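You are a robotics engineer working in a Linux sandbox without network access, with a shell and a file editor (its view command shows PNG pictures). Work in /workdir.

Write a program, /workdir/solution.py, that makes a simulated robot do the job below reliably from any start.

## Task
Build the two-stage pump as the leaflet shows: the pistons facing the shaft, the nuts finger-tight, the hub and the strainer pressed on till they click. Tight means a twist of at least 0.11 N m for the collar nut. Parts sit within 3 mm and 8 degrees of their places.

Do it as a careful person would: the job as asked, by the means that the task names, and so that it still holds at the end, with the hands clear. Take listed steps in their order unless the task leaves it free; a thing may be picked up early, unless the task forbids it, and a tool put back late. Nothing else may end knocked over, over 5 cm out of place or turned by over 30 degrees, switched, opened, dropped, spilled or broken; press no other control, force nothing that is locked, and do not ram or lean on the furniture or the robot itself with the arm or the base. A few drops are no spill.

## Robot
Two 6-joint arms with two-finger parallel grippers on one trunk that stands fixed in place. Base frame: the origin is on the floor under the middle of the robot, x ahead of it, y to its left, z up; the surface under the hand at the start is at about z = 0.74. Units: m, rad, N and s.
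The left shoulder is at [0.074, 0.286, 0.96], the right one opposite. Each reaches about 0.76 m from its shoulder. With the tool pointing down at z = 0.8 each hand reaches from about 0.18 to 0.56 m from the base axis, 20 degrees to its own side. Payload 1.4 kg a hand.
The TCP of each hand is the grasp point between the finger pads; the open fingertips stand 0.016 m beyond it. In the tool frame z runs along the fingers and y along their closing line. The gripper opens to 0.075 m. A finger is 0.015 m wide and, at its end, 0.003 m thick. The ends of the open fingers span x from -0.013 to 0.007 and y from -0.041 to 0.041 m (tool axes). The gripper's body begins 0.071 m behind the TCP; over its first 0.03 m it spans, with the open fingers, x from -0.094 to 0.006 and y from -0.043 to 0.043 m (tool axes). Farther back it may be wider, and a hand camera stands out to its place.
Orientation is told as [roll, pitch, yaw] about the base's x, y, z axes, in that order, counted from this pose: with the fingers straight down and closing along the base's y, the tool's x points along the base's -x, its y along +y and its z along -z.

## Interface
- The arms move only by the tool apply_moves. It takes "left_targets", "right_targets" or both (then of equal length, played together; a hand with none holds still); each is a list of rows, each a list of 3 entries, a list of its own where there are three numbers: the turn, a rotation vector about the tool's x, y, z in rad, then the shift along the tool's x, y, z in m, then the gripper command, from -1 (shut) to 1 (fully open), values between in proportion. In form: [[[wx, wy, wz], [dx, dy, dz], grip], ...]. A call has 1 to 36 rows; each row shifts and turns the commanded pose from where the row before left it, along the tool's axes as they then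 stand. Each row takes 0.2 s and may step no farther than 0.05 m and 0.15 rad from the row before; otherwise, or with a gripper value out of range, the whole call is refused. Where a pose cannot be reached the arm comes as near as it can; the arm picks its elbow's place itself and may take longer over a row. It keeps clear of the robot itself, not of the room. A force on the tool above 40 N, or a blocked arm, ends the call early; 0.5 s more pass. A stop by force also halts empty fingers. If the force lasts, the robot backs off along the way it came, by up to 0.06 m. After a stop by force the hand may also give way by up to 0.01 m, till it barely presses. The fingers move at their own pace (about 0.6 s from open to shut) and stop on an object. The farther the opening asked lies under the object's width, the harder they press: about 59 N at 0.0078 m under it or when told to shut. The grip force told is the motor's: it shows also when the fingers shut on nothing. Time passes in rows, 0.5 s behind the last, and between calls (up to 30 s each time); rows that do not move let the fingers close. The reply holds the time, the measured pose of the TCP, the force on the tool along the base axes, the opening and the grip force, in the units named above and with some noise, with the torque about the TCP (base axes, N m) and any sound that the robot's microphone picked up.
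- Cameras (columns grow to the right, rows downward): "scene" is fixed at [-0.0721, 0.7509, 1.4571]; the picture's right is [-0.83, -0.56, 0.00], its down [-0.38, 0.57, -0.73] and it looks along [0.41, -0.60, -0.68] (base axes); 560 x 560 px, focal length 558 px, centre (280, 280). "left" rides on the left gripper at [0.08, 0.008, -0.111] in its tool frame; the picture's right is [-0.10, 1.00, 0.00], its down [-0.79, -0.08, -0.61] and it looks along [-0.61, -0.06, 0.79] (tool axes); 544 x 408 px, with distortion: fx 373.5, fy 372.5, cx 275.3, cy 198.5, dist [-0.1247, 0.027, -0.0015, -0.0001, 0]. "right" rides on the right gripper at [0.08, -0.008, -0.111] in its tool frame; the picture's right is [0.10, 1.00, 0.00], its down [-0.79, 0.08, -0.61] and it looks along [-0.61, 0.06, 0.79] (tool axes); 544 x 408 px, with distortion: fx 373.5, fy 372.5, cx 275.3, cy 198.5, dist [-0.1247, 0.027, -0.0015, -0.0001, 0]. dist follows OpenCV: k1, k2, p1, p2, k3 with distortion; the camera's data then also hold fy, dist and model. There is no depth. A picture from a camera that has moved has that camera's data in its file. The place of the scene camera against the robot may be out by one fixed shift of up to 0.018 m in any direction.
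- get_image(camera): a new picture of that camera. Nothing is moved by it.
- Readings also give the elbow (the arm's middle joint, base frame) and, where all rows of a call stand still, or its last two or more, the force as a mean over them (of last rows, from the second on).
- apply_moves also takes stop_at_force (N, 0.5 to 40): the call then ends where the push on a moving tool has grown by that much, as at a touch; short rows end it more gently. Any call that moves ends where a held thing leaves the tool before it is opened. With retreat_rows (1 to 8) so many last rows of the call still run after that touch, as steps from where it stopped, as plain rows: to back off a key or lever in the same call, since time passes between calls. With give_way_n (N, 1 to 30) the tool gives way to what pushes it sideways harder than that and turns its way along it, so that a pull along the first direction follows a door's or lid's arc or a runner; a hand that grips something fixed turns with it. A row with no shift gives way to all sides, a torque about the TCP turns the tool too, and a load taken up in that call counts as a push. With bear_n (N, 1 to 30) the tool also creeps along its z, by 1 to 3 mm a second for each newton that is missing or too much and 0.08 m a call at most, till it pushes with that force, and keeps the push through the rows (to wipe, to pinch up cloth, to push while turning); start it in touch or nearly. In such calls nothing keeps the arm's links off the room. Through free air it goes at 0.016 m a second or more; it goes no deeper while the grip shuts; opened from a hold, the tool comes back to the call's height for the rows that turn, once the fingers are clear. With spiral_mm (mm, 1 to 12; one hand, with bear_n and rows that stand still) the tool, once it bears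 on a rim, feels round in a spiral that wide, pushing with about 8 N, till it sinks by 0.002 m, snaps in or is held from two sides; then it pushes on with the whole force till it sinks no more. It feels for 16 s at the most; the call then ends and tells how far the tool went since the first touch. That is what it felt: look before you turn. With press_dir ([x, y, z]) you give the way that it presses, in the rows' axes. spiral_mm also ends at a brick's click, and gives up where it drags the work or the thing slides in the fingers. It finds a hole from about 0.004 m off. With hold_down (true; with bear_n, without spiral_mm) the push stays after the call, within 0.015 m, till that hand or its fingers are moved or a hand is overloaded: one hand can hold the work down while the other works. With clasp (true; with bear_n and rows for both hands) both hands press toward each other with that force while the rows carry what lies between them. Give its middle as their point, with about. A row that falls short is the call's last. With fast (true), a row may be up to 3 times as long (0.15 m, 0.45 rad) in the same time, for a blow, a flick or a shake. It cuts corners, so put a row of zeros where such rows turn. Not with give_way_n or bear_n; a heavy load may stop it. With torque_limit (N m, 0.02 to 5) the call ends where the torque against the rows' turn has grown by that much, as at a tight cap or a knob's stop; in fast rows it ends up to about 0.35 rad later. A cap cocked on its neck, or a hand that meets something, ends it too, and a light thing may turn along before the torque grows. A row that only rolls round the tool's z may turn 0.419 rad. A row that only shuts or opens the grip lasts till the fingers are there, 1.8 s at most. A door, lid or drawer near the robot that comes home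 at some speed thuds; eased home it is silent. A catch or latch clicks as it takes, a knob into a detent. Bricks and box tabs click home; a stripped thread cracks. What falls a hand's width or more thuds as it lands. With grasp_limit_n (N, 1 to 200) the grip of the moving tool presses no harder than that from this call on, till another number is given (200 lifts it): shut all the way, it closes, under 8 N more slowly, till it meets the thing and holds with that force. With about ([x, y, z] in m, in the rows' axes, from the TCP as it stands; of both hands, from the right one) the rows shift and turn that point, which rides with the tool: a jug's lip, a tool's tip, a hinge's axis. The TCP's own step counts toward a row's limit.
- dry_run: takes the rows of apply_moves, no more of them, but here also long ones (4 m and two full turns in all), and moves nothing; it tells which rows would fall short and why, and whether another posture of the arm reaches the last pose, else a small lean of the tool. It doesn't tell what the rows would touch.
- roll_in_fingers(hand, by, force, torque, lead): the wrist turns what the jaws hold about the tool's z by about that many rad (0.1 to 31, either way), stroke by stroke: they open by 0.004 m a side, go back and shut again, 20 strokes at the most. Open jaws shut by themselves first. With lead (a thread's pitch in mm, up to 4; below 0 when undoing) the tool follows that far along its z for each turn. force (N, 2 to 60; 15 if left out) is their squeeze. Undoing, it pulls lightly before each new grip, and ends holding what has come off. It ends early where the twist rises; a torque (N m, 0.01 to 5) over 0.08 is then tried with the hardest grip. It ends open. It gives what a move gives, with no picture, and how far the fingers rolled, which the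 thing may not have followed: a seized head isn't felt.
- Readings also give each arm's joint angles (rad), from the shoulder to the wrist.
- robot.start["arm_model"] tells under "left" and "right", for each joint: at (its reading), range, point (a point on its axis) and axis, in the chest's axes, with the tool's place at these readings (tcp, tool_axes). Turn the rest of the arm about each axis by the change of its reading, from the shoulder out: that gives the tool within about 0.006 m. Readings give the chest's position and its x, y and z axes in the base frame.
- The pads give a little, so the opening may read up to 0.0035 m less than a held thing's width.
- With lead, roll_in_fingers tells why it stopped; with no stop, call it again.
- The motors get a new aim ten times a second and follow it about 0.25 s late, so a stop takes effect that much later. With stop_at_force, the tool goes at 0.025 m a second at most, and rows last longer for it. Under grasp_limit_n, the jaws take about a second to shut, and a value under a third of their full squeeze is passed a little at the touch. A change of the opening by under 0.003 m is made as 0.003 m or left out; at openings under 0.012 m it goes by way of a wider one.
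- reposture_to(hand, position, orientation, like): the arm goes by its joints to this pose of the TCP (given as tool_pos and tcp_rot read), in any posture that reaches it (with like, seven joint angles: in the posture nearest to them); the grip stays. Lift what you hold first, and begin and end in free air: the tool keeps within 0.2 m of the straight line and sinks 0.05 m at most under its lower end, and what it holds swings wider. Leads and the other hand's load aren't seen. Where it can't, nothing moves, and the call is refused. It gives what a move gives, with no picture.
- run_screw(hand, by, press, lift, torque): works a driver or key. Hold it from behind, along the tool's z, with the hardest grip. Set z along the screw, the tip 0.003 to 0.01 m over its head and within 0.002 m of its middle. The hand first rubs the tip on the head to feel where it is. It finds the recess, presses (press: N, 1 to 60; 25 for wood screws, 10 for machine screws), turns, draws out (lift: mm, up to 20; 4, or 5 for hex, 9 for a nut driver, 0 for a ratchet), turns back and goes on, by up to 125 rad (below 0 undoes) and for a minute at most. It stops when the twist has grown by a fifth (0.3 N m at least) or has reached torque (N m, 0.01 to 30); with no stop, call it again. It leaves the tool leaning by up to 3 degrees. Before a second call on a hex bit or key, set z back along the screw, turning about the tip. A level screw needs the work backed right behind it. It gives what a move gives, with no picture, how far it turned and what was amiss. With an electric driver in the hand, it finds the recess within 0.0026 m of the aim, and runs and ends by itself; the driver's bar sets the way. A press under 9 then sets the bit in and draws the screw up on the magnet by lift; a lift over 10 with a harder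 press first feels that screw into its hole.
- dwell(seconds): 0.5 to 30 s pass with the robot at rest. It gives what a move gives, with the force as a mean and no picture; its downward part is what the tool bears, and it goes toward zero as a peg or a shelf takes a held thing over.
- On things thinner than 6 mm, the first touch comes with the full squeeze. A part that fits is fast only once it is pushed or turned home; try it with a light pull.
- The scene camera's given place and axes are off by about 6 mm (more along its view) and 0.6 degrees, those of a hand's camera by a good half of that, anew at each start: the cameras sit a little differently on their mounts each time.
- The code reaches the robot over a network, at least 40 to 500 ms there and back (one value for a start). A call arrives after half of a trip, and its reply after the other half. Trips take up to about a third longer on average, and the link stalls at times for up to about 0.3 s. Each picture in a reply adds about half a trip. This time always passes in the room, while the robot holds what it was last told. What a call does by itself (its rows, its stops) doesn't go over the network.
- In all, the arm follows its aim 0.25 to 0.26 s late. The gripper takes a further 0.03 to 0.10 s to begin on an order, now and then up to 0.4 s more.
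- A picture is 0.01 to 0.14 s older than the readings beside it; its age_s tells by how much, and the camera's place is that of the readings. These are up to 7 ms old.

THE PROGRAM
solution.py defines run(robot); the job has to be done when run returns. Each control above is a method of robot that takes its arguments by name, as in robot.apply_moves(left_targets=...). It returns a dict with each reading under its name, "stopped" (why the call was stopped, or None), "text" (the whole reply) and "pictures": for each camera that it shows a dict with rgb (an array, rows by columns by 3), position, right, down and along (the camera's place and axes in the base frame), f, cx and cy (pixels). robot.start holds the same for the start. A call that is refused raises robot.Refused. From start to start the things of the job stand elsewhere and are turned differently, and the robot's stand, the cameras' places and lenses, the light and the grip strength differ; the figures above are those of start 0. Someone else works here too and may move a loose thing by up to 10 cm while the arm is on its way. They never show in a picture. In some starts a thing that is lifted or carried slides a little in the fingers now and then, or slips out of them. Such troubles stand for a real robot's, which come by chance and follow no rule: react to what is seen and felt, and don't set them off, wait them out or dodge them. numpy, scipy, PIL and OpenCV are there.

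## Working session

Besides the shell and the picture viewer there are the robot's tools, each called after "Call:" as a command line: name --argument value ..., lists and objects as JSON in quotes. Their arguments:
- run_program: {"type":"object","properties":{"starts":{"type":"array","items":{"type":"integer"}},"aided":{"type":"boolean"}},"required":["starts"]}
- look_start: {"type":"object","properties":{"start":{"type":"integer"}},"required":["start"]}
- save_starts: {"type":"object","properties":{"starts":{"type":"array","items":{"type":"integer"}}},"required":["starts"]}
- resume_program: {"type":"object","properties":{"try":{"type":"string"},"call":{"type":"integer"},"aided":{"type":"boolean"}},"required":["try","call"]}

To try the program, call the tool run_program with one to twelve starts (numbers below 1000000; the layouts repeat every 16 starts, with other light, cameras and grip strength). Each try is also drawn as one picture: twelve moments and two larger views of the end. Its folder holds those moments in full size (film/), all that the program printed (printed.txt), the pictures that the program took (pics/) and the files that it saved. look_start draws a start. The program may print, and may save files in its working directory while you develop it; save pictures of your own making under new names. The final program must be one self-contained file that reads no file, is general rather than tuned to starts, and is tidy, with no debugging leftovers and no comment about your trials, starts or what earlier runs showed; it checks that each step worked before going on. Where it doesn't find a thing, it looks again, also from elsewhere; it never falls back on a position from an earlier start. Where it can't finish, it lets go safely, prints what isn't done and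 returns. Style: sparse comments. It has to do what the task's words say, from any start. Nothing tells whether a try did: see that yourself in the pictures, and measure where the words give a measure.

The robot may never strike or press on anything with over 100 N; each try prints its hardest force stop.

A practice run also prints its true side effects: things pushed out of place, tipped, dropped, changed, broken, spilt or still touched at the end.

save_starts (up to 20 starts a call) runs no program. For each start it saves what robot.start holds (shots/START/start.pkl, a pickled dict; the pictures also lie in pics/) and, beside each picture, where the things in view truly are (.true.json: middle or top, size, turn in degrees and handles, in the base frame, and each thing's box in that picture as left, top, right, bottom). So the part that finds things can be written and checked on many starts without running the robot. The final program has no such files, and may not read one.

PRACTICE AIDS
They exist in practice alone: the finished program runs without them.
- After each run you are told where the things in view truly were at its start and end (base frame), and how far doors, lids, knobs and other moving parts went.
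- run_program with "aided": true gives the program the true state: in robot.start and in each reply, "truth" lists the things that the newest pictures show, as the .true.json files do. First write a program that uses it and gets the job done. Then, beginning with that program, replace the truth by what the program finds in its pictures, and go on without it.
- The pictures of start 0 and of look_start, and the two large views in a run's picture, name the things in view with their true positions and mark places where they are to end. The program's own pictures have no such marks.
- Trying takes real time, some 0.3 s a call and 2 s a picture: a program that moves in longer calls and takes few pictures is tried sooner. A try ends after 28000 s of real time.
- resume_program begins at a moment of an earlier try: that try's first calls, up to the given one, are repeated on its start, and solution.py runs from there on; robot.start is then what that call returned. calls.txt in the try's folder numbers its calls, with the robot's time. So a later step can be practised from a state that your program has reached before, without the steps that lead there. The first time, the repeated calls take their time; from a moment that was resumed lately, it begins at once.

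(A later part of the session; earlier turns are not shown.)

```bash
cd /workdir && cat src/77_nuts.py src/80_job.py dev/dbg.py
```

```text
# ---------------------------------------------------------------- running a nut down its stud

THREAD, RUN, TIGHT, NOTCH = 1.25 * MM, 6.6 * MM, 0.22, 15 * DEG
STROKES = [NUT.grips[0].grasps([30 * DEG], pitch * DEG)[0] for pitch in PITCHES + [-12]]


class Spanner:
    """Turns a nut with the fingers, in strokes about the stud. Angles count clockwise from a stroke's beginning."""

    def __init__(self, handler, nut, level):
        self.handler, self.nut, self.level, self.free = handler, nut, level, True

    def choose(self):
        """Picks the arm, its lean and the longest stroke for which it has room."""
        handler, nut = self.handler, self.nut
        others, options = handler.scene.relief([nut]), []
        places = np.array([nut.pose @ flat(yaw=-k * NOTCH) for k in range(24)])
        for arm in handler.arms:
            cost = pose_costs(arm, NUT, places, STROKES, others)
            for notches, price in ((12, 0.0), (8, 0.3), (4, 1.2)):
                worst = np.max([np.roll(cost, -k, 0) for k in range(notches + 1)], 0) + price
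                options.append((worst.min(), arm, notches, *np.unravel_index(worst.argmin(), worst.shape)))
        cost, self.arm, notches, first, grasp = min(options, key=lambda option: option[0])
        if cost == np.inf:
            raise Failure("no hand has room to turn the nut")
        self.sweep, self.grasp, self.yaw = notches * NOTCH, STROKES[grasp], yaw_of(places[first])
        self.angle, self.bias = -first % 4 * NOTCH, np.zeros(3)
        note("spanner", self.arm.side, cost, notches * 15, "pitch", self.grasp.pose[2, 0] / -DEG)  #dbg

    @property
    def height(self):
        return self.nut.pose[2, 3] - self.level

    def tool(self, angle, sunk=0.0):
        x, y, z = self.nut.pose[:3, 3]
        return flat(x, y, max(z - sunk, self.level), self.yaw - angle) @ self.grasp.pose

    def see(self):
        view = self.arm.look()
        self.handler.survey.locate(self.arm, view)
        if not self.handler.see_fitted(self.arm, view, self.nut):
            raise Trouble("the nut isn't seen on its thread")

    def reach(self):
        arm, relief = self.arm, self.handler.scene.relief()
        self.handler.survey.make_way(arm, relief)
        arm.travel(shifted(self.tool(self.angle), Z * 0.017), relief, self.grasp.opening)
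        self.see()
        arm.settle(shifted(self.tool(self.angle), Z * 0.014), MM, 3)
        if arm.sink(self.tool(self.angle), MM) > 3 * MM:
            raise Trouble("the fingers meet something by the nut")
        self.bias = (arm.aim[:3, 3] - arm.pose[:3, 3]) / 2

    def arc(self, start, end, step, sunk=0.0):
        count = int(abs(end - start) / step) + 1
        return [shifted(self.tool(angle, sunk), self.bias) for angle in np.linspace(start, end, count + 1)[1:]]

    def spin(self, turn):
        """Quick strokes, each with a light push, while the nut is still well above its seat."""
        aims, grips = [self.arm.aim], []
        for stroke in range(max(int(turn / self.sweep), 1)):
            sunk = THREAD * (stroke + 1) * self.sweep / math.tau
            fore, back = self.arc(self.angle, self.sweep, 0.425, sunk + 0.5 * MM), self.arc(self.sweep, 0, 0.425, sunk)
            aims += aims[-1:] + fore + 2 * fore[-1:] + back
            grips += [-1] * (len(fore) + 2) + [grip_for(self.grasp.opening)] * (len(back) + 1)
            self.angle = 0.0
        if not self.arm.move(aims[1:], grips, fast=True):
            raise Trouble("the nut doesn't run freely")
        self.bias += self.arm.gap(self.tool(0, sunk))[:3] / 2

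    def pull(self):
        """A slow stroke; tells how far it went before the twist stopped it, or 0 if the fingers slip on a fast nut."""
        arm, start = self.arm, self.angle
        fore = [arm.aim] + self.arc(start, self.sweep, 0.14)
        arm.move(fore, [-1] * len(fore), torque_limit=TIGHT)
        self.angle = self.sweep / 2 + yaw_of(self.tool(self.sweep / 2) @ inv(arm.pose))
        sunk = min(THREAD * (self.angle - start) / math.tau, self.height - 1.6 * MM)
        self.nut.pose = shifted(self.nut.pose, -Z * max(sunk, 0))
        note("  pull", start / DEG, self.angle / DEG, arm.opening * 1e3, np.array(arm.reply[arm.side + "_wrist_torque"]), arm.force, arm.reply["stopped"], sounds(arm))  #dbg
        if arm.opening < 9 * MM:
            arm.open(self.grasp.opening)
            raise Trouble("the fingers have lost the nut")
        if arm.reply[arm.side + "_wrist_torque"][2] > 1.2 * TIGHT:
            return 0.0
        return self.angle - start if "torque" in (arm.reply["stopped"] or "") else np.inf

    def regrip(self):
        start, self.angle = self.angle, wrap(self.angle, 60 * DEG)
        back = [self.arm.aim] + self.arc(start, self.angle, 0.425)
        self.arm.move(back, [grip_for(self.grasp.opening)] * len(back), fast=True)
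        self.bias += self.arm.gap(self.tool(self.angle))[:3] / 2

    def finish(self):
        """Slow strokes till the twist stops two in a row, the second one at once."""
        before = np.inf
        for _ in range(int((3 + max(self.height, 0) / THREAD) * math.tau / self.sweep) + 4):
            went = self.pull()
            if before < np.inf and went < 12 * DEG:
                return True
            before = went
            if self.angle > self.sweep - 20 * DEG:
                self.regrip()
        return False

    def tighten(self):
        self.choose()
        self.reach()
        self.level = max(self.level, self.nut.pose[2, 3] - RUN)
        note("  first", self.height * 1e3, (self.level - self.handler.scene.on_pump(z=86)[2, 3]) * 1e3)  #dbg
        while self.free and (before := self.height) > 2.4 * MM:
            self.free = False
            self.spin(min((before - 1.6 * MM) / THREAD, 2) * math.tau)
            self.see()
            self.free = self.height < before - 0.25 * MM
            note("  spun", self.height * 1e3, self.bias * 1e3, self.arm.reply["time_s"])  #dbg
        tight = self.finish()
        self.arm.open(self.grasp.opening)
        self.see()
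        self.arm.shift(Z * 0.017)
        note("  tight", tight, self.height * 1e3)  #dbg
        if not tight or self.height > 4 * MM:
            raise Trouble("the nut isn't tight on the carrier")
# ---------------------------------------------------------------- the leaflet's steps

STEPS = [IDLER, SHAFT, PLATE, ECCENTRIC, PISTON, PISTON, PISTON, CARRIER, NUT, NUT, NUT,
         BEARING, SPACER, HUB, STRAINER, SPIDER]
SNAPPING = (HUB, STRAINER)
PUSHES = {BEARING: (22, 12), SPIDER: (8, 14), HUB: (22, 30), STRAINER: (12, 30)}  # fingertips' span (mm), force (N)


class Job:
    def __init__(self, robot):
        self.scene = Scene()
        self.arms = [Arm(robot, side, self.scene) for side in ("left", "right")]
        self.survey = Survey(self.arms, self.scene)
        self.planner = Planner(self.arms, self.scene)
        self.handler = Handler(self.survey, self.planner)
        self.done, self.placed, self.spanner, self.considered = 0, None, None, []
        self.mishaps = (Trouble, robot.Refused, ValueError, IndexError, cv2.error)

    def persist(self, action, *arguments):
        """Runs an action, and again after each mishap."""
        for _ in range(8):
            try:
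                self.handler.recover()
                return action(*arguments)
            except self.mishaps as trouble:
                print(f"Trying again: {trouble}.")
                note("TROUBLE", trouble, "" if isinstance(trouble, Trouble) else __import__("traceback").format_exc())  #dbg
                reason = trouble
        raise Failure(reason)

    def seat(self, kind):
        on, fitted = self.scene.on_pump, self.scene.fitted
        if kind is IDLER:
            return Seat(kind, [on(0, -30, 21, yaw) for yaw in turns(30)], 15)
        if kind is SHAFT:
            mesh = 18 * DEG - yaw_of(inv(self.scene.pump) @ fitted(IDLER)[0].pose)
            return Seat(kind, [on(0, 0, 21, mesh + yaw) for yaw in turns(36)], 15, anchor=fitted(IDLER)[0])
        if kind is PLATE:
            return Seat(kind, [on(0, 0, 45.8)], 49.4)
        shaft = (fitted(SHAFT) + [Part(SHAFT, on(z=21))])[0]
        if kind is ECCENTRIC:
            return Seat(kind, [shaft.pose @ flat(1.5 * MM, 0, 42.6 * MM, yaw) for yaw in turns(36)], 13, anchor=shaft)
        if kind is PISTON:
            angle = STUDS[::-1][len(fitted(kind))]
            return Seat(kind, [on(*polar(STUD_RING, angle), 52.8, angle)], 42.4, 0.3)
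        if kind is CARRIER:
            return Seat(kind, [on(0, 0, 78.7, yaw) for yaw in turns(120)], 17)
        if kind is NUT:
            angle = STUDS[::-1][len(fitted(kind))]
            return Seat(kind, [on(*polar(STUD_RING, angle), 86, yaw) for yaw in turns(15)], 9, 5)
        if kind is STRAINER:
            return Seat(kind, [on(-88, 0, 32.6, yaw) for yaw in turns(15)], 13, 4)
        if kind is SPIDER:
            hub = (fitted(HUB) + [Part(HUB, on(z=107))])[0]
            return Seat(kind, [hub.pose @ flat(0, 0, 13 * MM, yaw) for yaw in turns(60)], 12, 5, 5, hub)
        level, *travel = {BEARING: (65.3, 22.6, 10, 9), SPACER: (76.2, 11.5), HUB: (86, 14, 6)}[kind]
        return Seat(kind, [shaft.pose @ flat(0, 0, level * MM, yaw) for yaw in turns(15)], *travel, anchor=shaft)

    def gather(self):
        """Fetches the parts that the growing pump would shut in; each is considered once."""
        while parts := [part for part in self.scene.loose() if part not in self.considered]:
            self.considered.append(parts[0])
            with contextlib.suppress(Failure):
                self.persist(self.bring_near, parts[0])

    def bring_near(self, part):
        if part in self.scene.loose() and self.planner.shut_in(part):
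            note("GATHER", part.kind.name)  #dbg
            self.handler.fetch(self.seat(part.kind), [part])

    def notches(self, arm, poses):
        """By how many notches the hand can turn the held nut clockwise from each of the poses."""
        places = np.array([pose @ flat(yaw=-k * NOTCH) for pose in poses for k in range(1, 9)])
        cost = pose_costs(arm, NUT, places, [Grasp(inv(arm.hold), 0.013, 0.021)], self.scene.relief([arm.load]))
        return np.cumprod(cost.reshape(-1, 8) < 6, 1).sum(1)

    def start_thread(self, arm, seat, start):
        """Sets the nut on its stud and turns it as far as the hand easily goes; gives its pose once it holds."""
        handler = self.handler
        for _ in range(3):
            if plan := self.planner.place(arm, seat.goals, -0.4 * np.minimum(self.notches(arm, seat.goals), 6)):
                start = plan.goal
            goal = handler.insert(arm, seat, start)
            slide = gaps(goal[None], (arm.pose @ arm.hold)[None])[0, :3] * [1, 1, 0]
            if norm(slide) > 2.5 * MM:
                arm.shift(slide)
                arm.press(6, 0.003)
                note("  slid", handler.height(arm, goal) * 1e3, gaps(goal[None], (arm.pose @ arm.hold)[None])[0] * 1e3, arm.force)  #dbg
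            if count := self.notches(arm, [arm.pose @ arm.hold])[0]:
                arm.move([turned(arm.aim, -Z * (k + 1) * NOTCH, goal[:3, 3]) for k in range(count)], torque_limit=TIGHT)
            pose = flat(*goal[:2, 3], goal[2, 3] + handler.height(arm, goal), yaw_of(arm.pose @ arm.hold))
            if arm.tug():
                return pose
            arm.rise(0.012)
            arm.check_load()
            handler.see_held(arm, arm.look(), loose=True)
        raise Trouble("the nut doesn't take the thread")

    def install(self, kind):
        """Puts a part in its place; gives it and the arm that did."""
        handler, seat = self.handler, self.seat(kind)
        plan = handler.fetch(seat)
        arm, part = plan.arm, plan.part
        arm.heard = ""
        goal = (self.start_thread if kind is NUT else handler.insert)(arm, seat, plan.goal)
        for force in (28, 30, 30) if kind in SNAPPING else () if kind is NUT else (10,):
            arm.press(force, 0.01 * (kind in SNAPPING))
            note("  home", handler.height(arm, goal) * 1e3, arm.force, sounds(arm))  #dbg
            if arm.clicked:
                break
        if kind in SNAPPING and not arm.clicked:
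            arm.relax()
            handler.see_held(arm, arm.look(), loose=True)
            if handler.height(arm, goal) > 7 * MM:
                raise Trouble(f"the {kind.name} stands on the rim of its place")
        handler.release(arm)
        part.pose, part.fitted = goal, True
        self.scene.astray.clear()
        self.scene.sort_out()
        return part, arm

    def step(self, kind):
        """Fits one part; after a mishap it goes on from where things stand."""
        handler = self.handler
        if not (self.placed and self.placed[0].fitted and handler.inspect(*self.placed)):
            self.placed = self.install(kind)
            self.spanner = Spanner(handler, self.placed[0], self.scene.on_pump(z=86)[2, 3]) if kind is NUT else None
        part, arm = self.placed
        if kind is NUT:
            self.spanner.tighten()
        else:
            if kind in PUSHES and not (kind in SNAPPING and arm.clicked):
                arm = handler.push(part, *PUSHES[kind])
            if not handler.inspect(part, arm):
                raise Trouble(f"the {kind.name} isn't in its place")
        self.done, self.placed = self.done + 1, None

    def build(self):
        self.survey.calibrate()
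        self.survey.find_parts()
        for kind in STEPS:
            self.gather()
            self.persist(self.step, kind)

    def clear_off(self):
        """Lets go of everything and takes both hands away from the work."""
        for arm in self.arms:
            for way in (self.handler.put_aside, self.handler.let_go):
                if arm.load and arm.holding:
                    with contextlib.suppress(*self.mishaps):
                        way(arm)
            arm.load = None
        for arm in self.arms:
            for relief in [self.survey.cover()] + ([self.scene.relief()] if self.scene.parts else []):
                with contextlib.suppress(*self.mishaps):
                    self.survey.park(arm, relief)


def run(robot):
    job = Job(robot)
    job = dbg_start(job)  #dbg
    try:
        job.build()
        print("The pump is built.")
    except (Failure, *job.mishaps) as reason:
        print(f"Stopped: {reason}. Not done: {', '.join(kind.name for kind in STEPS[job.done:])}.")
    finally:
        job.clear_off()
import os, pickle, time, io, sys
np.set_printoptions(precision=2,suppress=True,linewidth=220)
class Rec:
    def __init__(s,robot,n=0): s.robot=robot; s.start=robot.start; s.n=n; s.Refused=robot.Refused; s.last=robot.start; s.seen=None; s.cpu=time.process_time(); globals().update(CALLS=open('mycalls.txt','w'),LOG=open('log.txt','w'))
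    def __getattr__(s,name):
        f=getattr(s.robot,name)
        def call(**kw):
            t0=time.time(); c0=time.process_time(); r=f(**kw); s.n+=1
            rows=kw.get('left_targets') or kw.get('right_targets') or []; side='left' if 'left_targets' in kw else 'right'
            extra=[l[:200] for l in r.get('text','').split('\n') if not l.startswith(('time','left_','right_','chest','left joints','right joints','stops so far'))] if name!='get_image' else ''
            CALLS.write(f"{s.n} {name} {side if rows else ''} rows {len(rows)} {({k:v for k,v in kw.items() if 'targets' not in k})} cpu {c0-s.cpu:.2f} wall {time.time()-t0:.2f} sim {r.get('time_s',0)-s.last['time_s'] if 'time_s' in r else 0:.1f} | {r.get(side+'_tool_pos')} {r.get(side+'_wrist_force')} {r.get(side+'_wrist_torque')} op {r.get(side+'_opening')} | {r.get('stopped') or ''} {extra or ''}\n"); CALLS.flush(); s.cpu=time.process_time()
            if 'time_s' in r: s.last=r
            if 'truth' in r and r['truth']: s.seen=r['truth']
            return r
        return call
REC=LOG=None; T0=time.time(); SHOWN=[0]
def fmt(a):
    if isinstance(a,(float,np.floating)): return '%.3g'%a
    if isinstance(a,np.ndarray): return '['+' '.join(('%.1f' if np.abs(a).max()>1.5 else '%.3f')%v for v in a.ravel())+']'
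    if isinstance(a,list): return ' '.join(fmt(v) for v in a)
    return str(a)
def note(*a): print(f'{REC.n if REC else 0:4d}',*[fmt(v) for v in a],flush=True,file=LOG)
def sounds(arm):
    return [l[:160] for l in arm.reply['text'].split('\n') if not l.startswith(('time','left_','right_','chest','left joints','right joints','stopped in','stops so'))]
def show(view,tag,sights):
    if REC is None: return
    os.makedirs('v',exist_ok=True); SHOWN[0]+=1
    px=[view.edges(*s[1:])[2] for s in sights]
    pickle.dump(dict(rgb=view.rgb,px=px,tag=tag,n=REC.n,pose=view.pose,tool=view.tool,side=view.arm.side,opening=view.opening,mount=view.arm.mount,
       truth=getattr(REC,'seen',None),solids=[(name_of(s[1]),s[2]) for s in sights],others=[(name_of(o[0]),o[1]) for o in sights[0][3]],
       cam=dict(focal=view.focal,centre=view.centre,dist=view.dist),pump=JOB.scene.pump),open(f'v/{REC.n:04d}_{SHOWN[0]:04d}_{tag}.pkl','wb'))
def named():
    d={'HOUSING':HOUSING}
    for k in KINDS: d['K:'+k.name]=k; d['S:'+k.name]=k.shape
    for n,v in globals().items():
        if isinstance(v,Shape): d[n]=v
    return d
def name_of(o): return next((n for n,v in named().items() if v is o),'?')
def save_state(job,tag):
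    keep=job.mishaps; job.mishaps=None
    try: save_state_(job,tag)
    finally: job.mishaps=keep
def save_state_(job,tag):
    ids={id(v):n for n,v in named().items()}; ids[id(REC)]='REC'
    for n,v in globals().items():
        if isinstance(v,type) and v.__module__==Job.__module__: ids[id(v)]='C:'+n
    class P(pickle.Pickler):
        def persistent_id(s,o): return ids.get(id(o))
        def reducer_override(s,o):
            if id(type(o)) in ids: return (object.__new__,(type(o),),{k:({} if k=='_grown' else None if k in('_slopes','_tints') else v) for k,v in o.__dict__.items()})
            return NotImplemented
def load_state(path):
    d=named(); d['REC']=REC
    class U(pickle.Unpickler):
        def persistent_load(s,n): return globals()[n[2:]] if n.startswith('C:') else d[n]
    REC.n,job=U(open(path,'rb')).load(); return job
def truth_parts(T):
    out=[]
    for t in T:
        k=[k for k in KINDS if k.name==t['name']][0]; yaw=(t['yaw']+(90 if k in(PLATE,CARRIER) else 0))*DEG
        R=rot(Z*yaw) if t['tilt']<45 else rot(Z*(yaw+math.pi/2))@rot(Y*t['tilt']*DEG)
        out.append(Part(k,frame(np.array(t['centre'])-R@k.shape.middle,R)))
        if t['tilt']<45: out[-1].pose[2,3]=t['foot_top_z'][0]
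    return out

def dbg_lead(arm):
    if REC: CALLS.write('      lead %s\n'%fmt(gaps(arm.command[None],arm.reading[None])[0]*1e3))

def dbg_start(job):
    global REC,JOB
    REC=Rec(job.arms[0].robot)
    if RESUME:
        job=load_state(RESUME); job.done=getattr(job,'done',len(job.scene.fitted()))
        for a in job.arms: a.scene=job.scene; a.__dict__.setdefault('heard',''); a.__dict__.setdefault('failures',[])
        job.scene.ground=Scene().ground; job.scene.__dict__.setdefault('astray',set()); job.placed=None; job.__dict__.setdefault('considered',[]); job.mishaps=(Trouble,REC.Refused,ValueError,IndexError,cv2.error)
    for a in job.arms: a.robot=REC
    JOB=job; return job

def dbg_build(self):
    if self.scene.pump is None:
        self.survey.calibrate(); save_state(self,"cal")
    if self.survey.views:
        self.survey.find_parts()
        note([(p.kind.name, round(float(p.belief), 1)) for p in self.scene.parts]); save_state(self,"survey")
    for kind in STEPS[self.done:STOP]:
        self.gather()
        self.persist(self.step,kind); save_state(self,str(self.done))
Job.build=dbg_build
```

```bash
cd /workdir && grep -n -A1 "spiral_mm" runs/043_start67/mycalls.txt | cut -c1-620 | head -40; echo; grep -h "spiral_mm" runs/04[23]_*/mycalls.txt | awk -F'|' '{print $3}' | sed -E 's/[0-9]+(\.[0-9]+)?/N/g' | cut -c1-330 | sort | uniq -c | sort -rn | head -20
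```

```text
1166:659 apply_moves left rows 4 {'bear_n': 8, 'press_dir': [0.50064, -0.00847, 0.86562], 'spiral_mm': 2} cpu 0.01 wall 14.59 sim 17.3 | [0.3154, 0.0023, 0.8299] [-1.6, 1.6, 9.5] [-0.02, -0.04, 0.01] op 0.0348 |  ['the left tool went since the first touch: [0.0002, 0.0003, -0.0004]']
1167-      lead [0.0 0.1 -3.7 53.3 36.8 8.8]
--
1203:679 apply_moves left rows 4 {'bear_n': 11, 'press_dir': [0.50217, -0.00097, 0.86477], 'spiral_mm': 3} cpu 0.01 wall 16.92 sim 17.4 | [0.3162, 0.0049, 0.83] [-2.4, 2.7, 9.2] [-0.01, -0.03, -0.01] op 0.0348 |  ['the left tool went since the first touch: [0.0006, 0.0001, -0.0003]']
1204-      lead [0.0 0.1 -3.6 44.8 25.0 -5.9]
--
1230:694 apply_moves left rows 4 {'bear_n': 14, 'press_dir': [0.5041, -0.00065, 0.86364], 'spiral_mm': 4} cpu 0.01 wall 12.63 sim 17.5 | [0.3147, -0.0001, 0.8303] [-2.5, 1.5, 7.9] [-0.01, 0.08, 0.01] op 0.0348 |  ['the left tool went since the first touch: [0.0002, 0.0, -0.0003]']
1231-      lead [0.0 0.0 -2.9 45.7 22.6 4.0]
--
1336:752 apply_moves right rows 4 {'bear_n': 8, 'press_dir': [0.26319, 0.00793, 0.96471], 'spiral_mm': 2} cpu 0.01 wall 30.12 sim 17.3 | [0.4013, -0.0148, 0.8832] [-0.3, 2.2, 7.9] [0.1, -0.06, 0.01] op 0.035 |  ['the right tool went since the first touch: [0.001, 0.0012, -0.005]']
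1337-      lead [-0.1 -0.1 -2.9 -69.2 42.7 -23.5]

     10  stopped in row N (right hand): it sank and bears again, or is held from two sides; the commanded pose is now the measured one ['the right tool went since the first touch: [N, N, -N]', 'stopped in row N (right hand): it sank and bears again, or is held from two sides; the commanded pose is now the measured one']
      6   ['the right tool went since the first touch: [N, N, -N]']
      5  stopped in row N (left hand): it sank and bears again, or is held from two sides; the commanded pose is now the measured one ['the left tool went since the first touch: [N, -N, -N]', 'stopped in row N (left hand): it sank and bears again, or is held from two sides; the commanded pose is now the measured one']
      4   ['the left tool went since the first touch: [N, N, -N]']
      2   ['the right tool went since the first touch: [N, N, N]']
      1   ['the right tool went since the first touch: [N, -N, -N]']
      1   ['the left tool went since the first touch: [N, -N, -N]']
```

```bash
cd /workdir && cat src/50_scene.py
```

```text
# ---------------------------------------------------------------- what stands on the table

class Grasp:
    """A tool pose in a part's frame, with the opening that holds the part and the one that passes it. Fingers that
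    meet the part aslant stand `skew` wider till it turns with them; then `slant` changes its pose in the hand."""

    def __init__(self, pose, width, opening, price=0.0, skew=0.0, slant=None):
        self.pose, self.width, self.opening, self.price, self.skew, self.slant = pose, width, opening, price, skew, slant

    def moved(self, move, price=0.0):
        return Grasp(move @ self.pose, self.width, self.opening, self.price + price, self.skew, self.slant)


class Grip:
    """Two faces of a part, `width` apart along y about `at`, that the fingertips may pass from `top` down to `low`,
    the lower finger of a rolled hand down to `deep`. The part offers them again turned by each of `yaws`."""

    def __init__(self, width, low, top, yaws=range(0, 360, 10), at=(0, 0), slack=4.5, deep=None):
        self.width, self.low, self.top, self.slack, self.deep = np.array([width, low, top, slack, deep or low]) * MM
        self.yaws, self.at = np.array(yaws) * DEG, np.array(at) * MM

    def grasps(self, yaws, pitch, roll=0.0, flip=0.0, rise=0.0, price=0.0):
        """A positive pitch leans the hand toward its camera; a roll lifts one finger above the other."""
        cos, sin = math.cos(roll), math.sin(roll)
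        depth = self.top - self.low - rise
        if roll:
            depth = min(self.top - self.deep - rise - self.slack * sin, (self.width * sin + 9 * MM) / cos)
        width, bite = self.width * cos + depth * sin, depth * cos - self.width * sin
        rotation = rot(X * roll) @ rot(Z * flip) @ rot(-Y * pitch) @ DOWN
        crossing = np.r_[np.clip(6 * math.sin(pitch), -4, 4) * MM, 0, TIP - max(abs(pitch) - 0.7, 0) * 8 * MM]
        drop = (6 * MM - abs(crossing[0])) * abs(math.sin(pitch))
        middle = np.r_[self.at + [0, (width * cos - self.width) / 2], self.top - depth + width * sin / 2 + drop]
        pose, price = frame(middle - rotation @ crossing, rotation), price + max(0.0, 6 - bite / MM) * 0.5
        square = turned(pose, -X * roll, np.r_[self.at + [0, self.width / 2], self.top])
        square[1, 3] = self.at[1]
        grasp = Grasp(pose, self.width, width + 2 * self.slack, price, width - self.width, inv(square) @ pose)
        return [grasp.moved(flat(yaw=yaw)) for yaw in yaws if bite > 2.4 * MM]

    def side_grasps(self, down):
        """For a part on its side, in whose frame `down` points down; the fingers close about level."""
        grasps = []
        for yaw in self.yaws[np.abs(polar(1.0, self.yaws + math.pi / 2) @ down[:2]) < 0.52]:
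            line = rot(Z * yaw) @ Y
            along, steep = unit(down - line * (down @ line)), max(abs(down @ line) - 0.25, 0)
            opening = self.width + 2 * self.slack + steep * self.width * 0.7
            for closing in (line, -line)[:1 if len(self.yaws) > 30 else 2]:
                for pitch in np.arange(-50, 58, 6) * DEG:
                    rotation = rot(-closing * pitch) @ np.c_[np.cross(closing, along), closing, along]
                    for height in np.linspace(self.low + 2 * MM, self.top - 4 * MM, 3):
                        for bite, price in ((8 * MM, 1.0), (4.5 * MM, 1.7)):
                            place = rot(Z * yaw) @ np.r_[self.at, height] - rotation @ [5 * MM * math.sin(pitch), 0, TIP - bite]
                            grasps.append(Grasp(frame(place, rotation), self.width, opening,
                                                price + 6 * abs(down @ line) + 12 * steep))
        return grasps


class Wall(Grip):
    """The grip with one finger in a ring's bore, which takes only so much of the finger's widening end."""

    def __init__(self, outer, bore, low, top):
        inner, self.bore = math.sqrt(bore ** 2 - 7 ** 2), bore * MM
        super().__init__(outer - inner, low, top, range(0, 360, 15), (0, -(outer + inner) / 2), 2.8)

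    def grasps(self, yaws, pitch, roll=0.0, flip=0.0, rise=0.0, price=0.0):
        side = round(math.cos(flip))
        for more in np.arange(12) * MM:
            for grasp in super().grasps([0], pitch, roll, flip, rise + more, price):
                end = carry(grasp.pose, FINGERS[side].points + Y * side * grasp.opening / 2 + Z * MM)
                end = end[end[:, 2] < self.top + MM, :2]
                centring = -X * (end[:, 0].max() + end[:, 0].min()) / 2
                if norm(end + centring[:2]).max() < self.bore - 1.2 * MM and np.ptp(end[:, 0]) < 1.65 * self.bore:
                    return [grasp.moved(flat(yaw=yaw) @ frame(centring), 8 * roll) for yaw in yaws]
        return []

    def side_grasps(self, down):
        return []


class Kind:
    """A sort of part. It looks the same after a turn by `period` (0: round). It is fitted by its first grip.
    It may be found `lying` at a tilt, and after a fall at any tilt up to `tumble`, on the sides given by `spins`.
    A flat part may have a `bore`, opening at that height, by which it can be dragged."""

    def __init__(self, name, pieces, count, period, grips, lying=0, tumble=180, spins=(0,), bore=0, step=1.2):
        self.name, self.count, self.period, self.grips, self.bore = name, count, period * DEG, grips, bore * MM
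        self.shape = Shape(pieces, step, step / 2.4)
        self.skin, self.cloud = self.shape.skin(0.75 * step), self.shape.skin(4)
        self.height, self.radius = self.shape.high[2], norm(self.shape.hull[:, :2]).max()
        self.crown = self.cloud[self.cloud[:, 2] > 0.4 * self.height]
        usual = [(0, 0)] + [(lying, spins[0])] * (lying > 0)
        others = [(tilt, spin) for tilt in range(18, tumble + 1, 18) for spin in spins[:1 if tilt == 180 else None]]
        self.usual = len(usual)
        self.rests = [self.rest(rot(Y * tilt * DEG) @ rot(Z * spin * DEG)) for tilt, spin in usual + others]

    def rest(self, rotation):
        """The pose on level ground with the middle over the origin."""
        pose = frame(rotation=rotation) @ frame(-self.shape.middle)
        return shifted(pose, -Z * carry(pose, self.shape.hull)[:, 2].min())


IDLER = Kind("idler gear", gear() + rod(6, 20, 41.5, 1.5, GREY), 1, 36,
             [Grip(12, 26, 40, deep=24.8), Grip(34.5, 13, 23.4, range(0, 360, 12))], spins=[18])
SHAFT = Kind("drive shaft", shaft(), 1, 36, [Grip(15, 62, 87)], lying=98, tumble=126, spins=[18])
PLATE = Kind("port plate", port_plate(), 1, 360, [Grip(37, 9, 17.6), Wall(18.4, 11.8, 8, 17.6)], tumble=36, bore=17.6)
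ECCENTRIC = Kind("eccentric bearing", bearing(20, 16.4, 12.6, 9.85, 13.8, WARM), 1, 0,
                 [Grip(40, 3, 13.8), Wall(20, 9.85, 1, 13.8)], tumble=90, bore=13.8)
PISTON = Kind("piston element", piston(), 3, 360,
              [Grip(24, 11, 25.7, (0, 180), (-1, 0), deep=3), Grip(39.1, 10, 22, (90,), (0, 5.1))],
              spins=(90, 270, 0, 180))
CARRIER = Kind("bearing carrier", carrier(), 1, 120, [Grip(43, 10, 19), Wall(21.4, 17.85, 8.5, 19)],
               tumble=54, spins=(0, 30, 60, 90), bore=10)
NUT = Kind("collar nut", nut(), 3, 60,
           [Grip(13, 7, 16, range(30, 360, 60), deep=3), Grip(14, 5, 16, range(0, 180, 15), slack=3.8, deep=3)])
BEARING = Kind("shaft bearing", bearing(17.5, 14.8, 10.5, 7.7, 10.8, GREY), 1, 0,
               [Grip(35, 4.4, 10.8, deep=2.2)], tumble=90, bore=10.8)
SPACER = Kind("bronze spacer", [Prism(circle(11.9), 0, 9.7, WARM, rims=(0.6, 1)), hole(circle(7.8), 0, 9.7, rims=(0.3, 1))],
              1, 0, [Grip(24, 2.5, 9.7)], tumble=90, bore=9.7)
HUB = Kind("coupling hub", hub(), 1, 120, [Grip(40, 3.5, 13), Grip(8.7, 14, 24, (90, 210, 330), (0, -15.3), 3.5)],
           spins=(0, 30, 60, 90))
STRAINER = Kind("suction strainer", strainer(), 1, 0, [Grip(35, 30, 52, deep=18)], lying=90)
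SPIDER = Kind("drive spider", spider(), 1, 60,
              [Grip(40, 3.5, 10.3, range(0, 360, 60)), Grip(6.3, 0.5, 10.3, range(30, 360, 60), (18, 0), 3)],
              tumble=90, spins=(0, 30))
BOARD = Kind("gear board", gear_board(), 1, 180, [], tumble=0, step=2.5)
KINDS = [BOARD, PLATE, CARRIER, SHAFT, STRAINER, IDLER, ECCENTRIC, HUB, SPIDER, BEARING, PISTON, SPACER, NUT]
HOUSING = Shape(housing(), 2.5, 1.0)
HOUSING_SKIN = HOUSING.skin(1.0)
PLATE_HOLES, PLATE_BOSS = Shape(plate_holes()), Shape([Prism(circle(18.4), 7, 17.6)])


class Part:
    def __init__(self, kind, pose):
        self.kind, self.pose, self.fitted = kind, pose, False
        self.belief, self.range, self.lift, self.spins = 5.0, 0.0, 0.0, 0.0

    @property
    def solid(self):
        return self.kind.shape, self.pose

    @property
    def middle(self):
        return carry(self.pose, self.kind.shape.middle)

    @property
    def upright(self):
        return tilt_of(self.pose) < LEVEL


class Relief:
    """The height of everything over the table. Where the hand is above it, it can also come and go straight up."""
    CELL, CORNER, SIZE = 1.5 * MM, np.array([-0.1, -0.8]), (740, 1070)

    def __init__(self, clouds=(), base=None):
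        self.heights = np.full(self.SIZE, TABLE, np.float32) if base is None else base.heights.copy()
        for cloud in clouds:
            np.maximum.at(self.heights, self.cells(cloud), cloud[:, 2].astype(np.float32))
        self._grown = {}

    def cells(self, points):
        cell = np.clip((points[..., :2] - self.CORNER) / self.CELL, 0, np.array(self.SIZE) - 1).astype(np.int32)
        return cell[..., 0], cell[..., 1]

    def grown(self, margin):
        if margin not in self._grown:
            size = 2 * round(abs(margin) * MM / self.CELL) + 1
            disc = cv2.getStructuringElement(cv2.MORPH_ELLIPSE, (size, size))
            self._grown[margin] = (cv2.dilate if margin > 0 else cv2.erode)(self.heights, disc)
        return self._grown[margin]

    def hides(self, eyes, point):
        """Whether something stands between each eye and the point."""
        lines = point + (eyes - point)[:, None] * np.linspace(0, 0.9, 50)[:, None]
        return (self.grown(1.5)[self.cells(lines)] > lines[..., 2]).any(1) | behind_trunk(eyes, point)

    def bed(self, pose, cloud, ray):
        """The pose, slid a little along the ray till the cloud just touches; unchanged if there is no such place."""
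        poses = np.array([shifted(pose, ray / ray[2] * height) for height in np.arange(-10, 11) * MM])
        gap = np.abs(self.rise(poses, cloud, -3))
        return poses[gap.argmin()] if gap.min() < MM else pose

    def rise(self, poses, cloud, margin):
        """How far each pose would have to rise for the cloud to clear all that is within `margin` mm sideways."""
        heights, result = self.grown(margin), [np.zeros(0)]
        for some in (np.asarray(poses[rows], np.float32) for rows in batches(len(poses))):
            points = cloud.astype(np.float32) @ some[:, :3, :3].transpose(0, 2, 1) + some[:, None, :3, 3]
            result.append((heights[self.cells(points)] - points[..., 2]).max(1))
        return np.concatenate(result)


def slab(x0, x1, y0, y1, height):
    grid = np.mgrid[x0:x1:MM, y0:y1:MM].reshape(2, -1).T
    return np.c_[grid, np.full(len(grid), height)]


class Scene:
    """The pump and the parts. `guesses` holds all that was ever sighted, `parts` the likeliest set of them.
    Parts of the `astray` kinds may lie on anything and in any way."""

    def __init__(self):
        self.pump, self.guesses, self.parts, self.astray = None, [], [], set()
        self.ground = Relief([slab(-0.1, 0.155, -0.435, 0.435, 0.845)])
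        self.floor = self.ground

    def on_pump(self, x=0.0, y=0.0, z=0.0, yaw=0.0):
        return self.pump @ flat(x * MM, y * MM, z * MM, yaw)

    def by_pump(self, part, within=0.14):
        return norm(carry(inv(self.pump), part.middle)[:2]) < within

    @staticmethod
    def in_reach(spot):
        return 0.16 < spot[0] < 0.73 and abs(spot[1]) < 0.62

    def loose(self, kind=None):
        return [part for part in self.parts if not part.fitted and kind in (None, part.kind)]

    def fitted(self, kind=None):
        return [part for part in self.parts if part.fitted and kind in (None, part.kind)]

    def missing(self):
        return [kind for kind in KINDS if sum(part.kind is kind and part.belief > 0.8 for part in self.parts) < kind.count]

    def fixed(self):
        return [(HOUSING, self.pump)] + [part.solid for part in self.fitted()]

    def solids(self, without=()):
        return [(HOUSING, self.pump)] + [part.solid for part in self.parts if part not in without]

    def sort_out(self):
        self.guesses, self.parts = [part for part in self.guesses if part.belief > 0], []
        for part in sorted(self.guesses, key=lambda part: -part.belief - 10 * part.fitted):
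            inside = any(other.kind.shape.envelops(carry(inv(other.pose) @ part.pose, part.kind.cloud)).mean() > 0.25
                         for other in self.loose() if norm(other.middle - part.middle) < 0.12)
            if part.fitted or not inside and sum(other.kind is part.kind for other in self.parts) < part.kind.count:
                self.parts.append(part)
        self.floor = Relief(self.skins([part for part in self.loose() if part.kind is not BOARD]), self.ground)

    def lose(self, part):
        self.guesses = [other for other in self.guesses if other.kind is not part.kind or other in self.parts]
        part.belief, part.fitted = 0, False
        self.sort_out()

    def floor_for(self, kind):
        if kind in self.astray and kind is not BOARD:
            return Relief(self.skins(self.loose(kind)), self.ground)
        return self.ground if kind is BOARD else self.floor

    def footings(self, kind, pose, eye, floor):
        """The poses along the line of sight at which the part would rest on the floor."""
        middle, level = carry(pose, kind.shape.middle), tilt_of(pose) < LEVEL
        foot = carry(pose, kind.shape.hull)[:, 2].min()
        slide = (eye - middle) / (eye - middle)[2]
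        track = middle + slide * (TABLE - foot + np.arange(0, 0.1, 0.002))[:, None]
        reach = np.vstack([np.zeros(2), polar(kind.radius * 0.8, turns(90))])[:5 if kind in self.astray else 1]
        heights = np.unique(floor.heights[floor.cells(track[:, None, :2] + reach)].round(3))
        last = 0.0
        for height in heights if level else np.r_[TABLE, heights]:
            placed = shifted(pose, slide * (height - foot))
            cloud = carry(placed, kind.cloud)
            gap = cloud[:, 2] - floor.heights[floor.cells(cloud)]
            borne = abs(floor.heights[floor.cells(carry(placed, kind.shape.middle))] - height) < MM
            if not level:
                borne = gap.min() < 6 * MM
            elif kind in self.astray:
                borne = (np.abs(gap[cloud[:, 2] < height + 2 * MM]) < 2.5 * MM).mean() > 0.4
            if borne and (gap < -4 * MM).mean() < 0.1 and height > last + (2 if level else 7) * MM:
                last = height
                yield placed

    def skins(self, without):
        return [carry(self.pump, HOUSING_SKIN)] + [carry(part.pose, part.kind.skin) for part in self.parts
                                                   if part not in without]

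    def relief(self, without=()):
        """All that is known, with a ramp behind it where the leaflet may lean."""
        relief = Relief(self.skins(without), self.ground)
        xs, ys = (Relief.CORNER[k] + Relief.CELL * np.arange(Relief.SIZE[k]) for k in (0, 1))
        foot = np.where(np.abs(ys - self.pump[1, 3]) < 0.4, max(0.6, self.pump[0, 3] + 0.16), 0.8)
        for part in self.loose():
            beside = np.abs(ys - part.middle[1]) < 0.12
            foot[beside] = np.maximum(foot[beside], part.middle[0] + part.kind.radius + 0.025)
        relief.heights = np.maximum(relief.heights, np.clip(TABLE + 1.7 * (xs[:, None] - foot), 0, 1.03), dtype=np.float32)
        return relief

    def free_spots(self, part):
        """Places well clear of everything else, within the patch of table on which things were found."""
        grid = np.mgrid[0.2:0.6:0.02, -0.5:0.5:0.02].reshape(2, -1).T
        grid = grid[(grid @ self.patch[:, :2].T + self.patch[:, 2] < -0.012 - part.kind.radius / 2).all(1)]
        relief = self.relief([part])
        room = cv2.distanceTransform((relief.heights < TABLE + MM).astype(np.uint8), cv2.DIST_L2, 5) * Relief.CELL
        room = room[relief.cells(grid)] - part.kind.radius
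        roomy = room > np.clip(room.max(initial=0) - 0.005, 0.008, 0.022)
        return grid[roomy], room[roomy]
```

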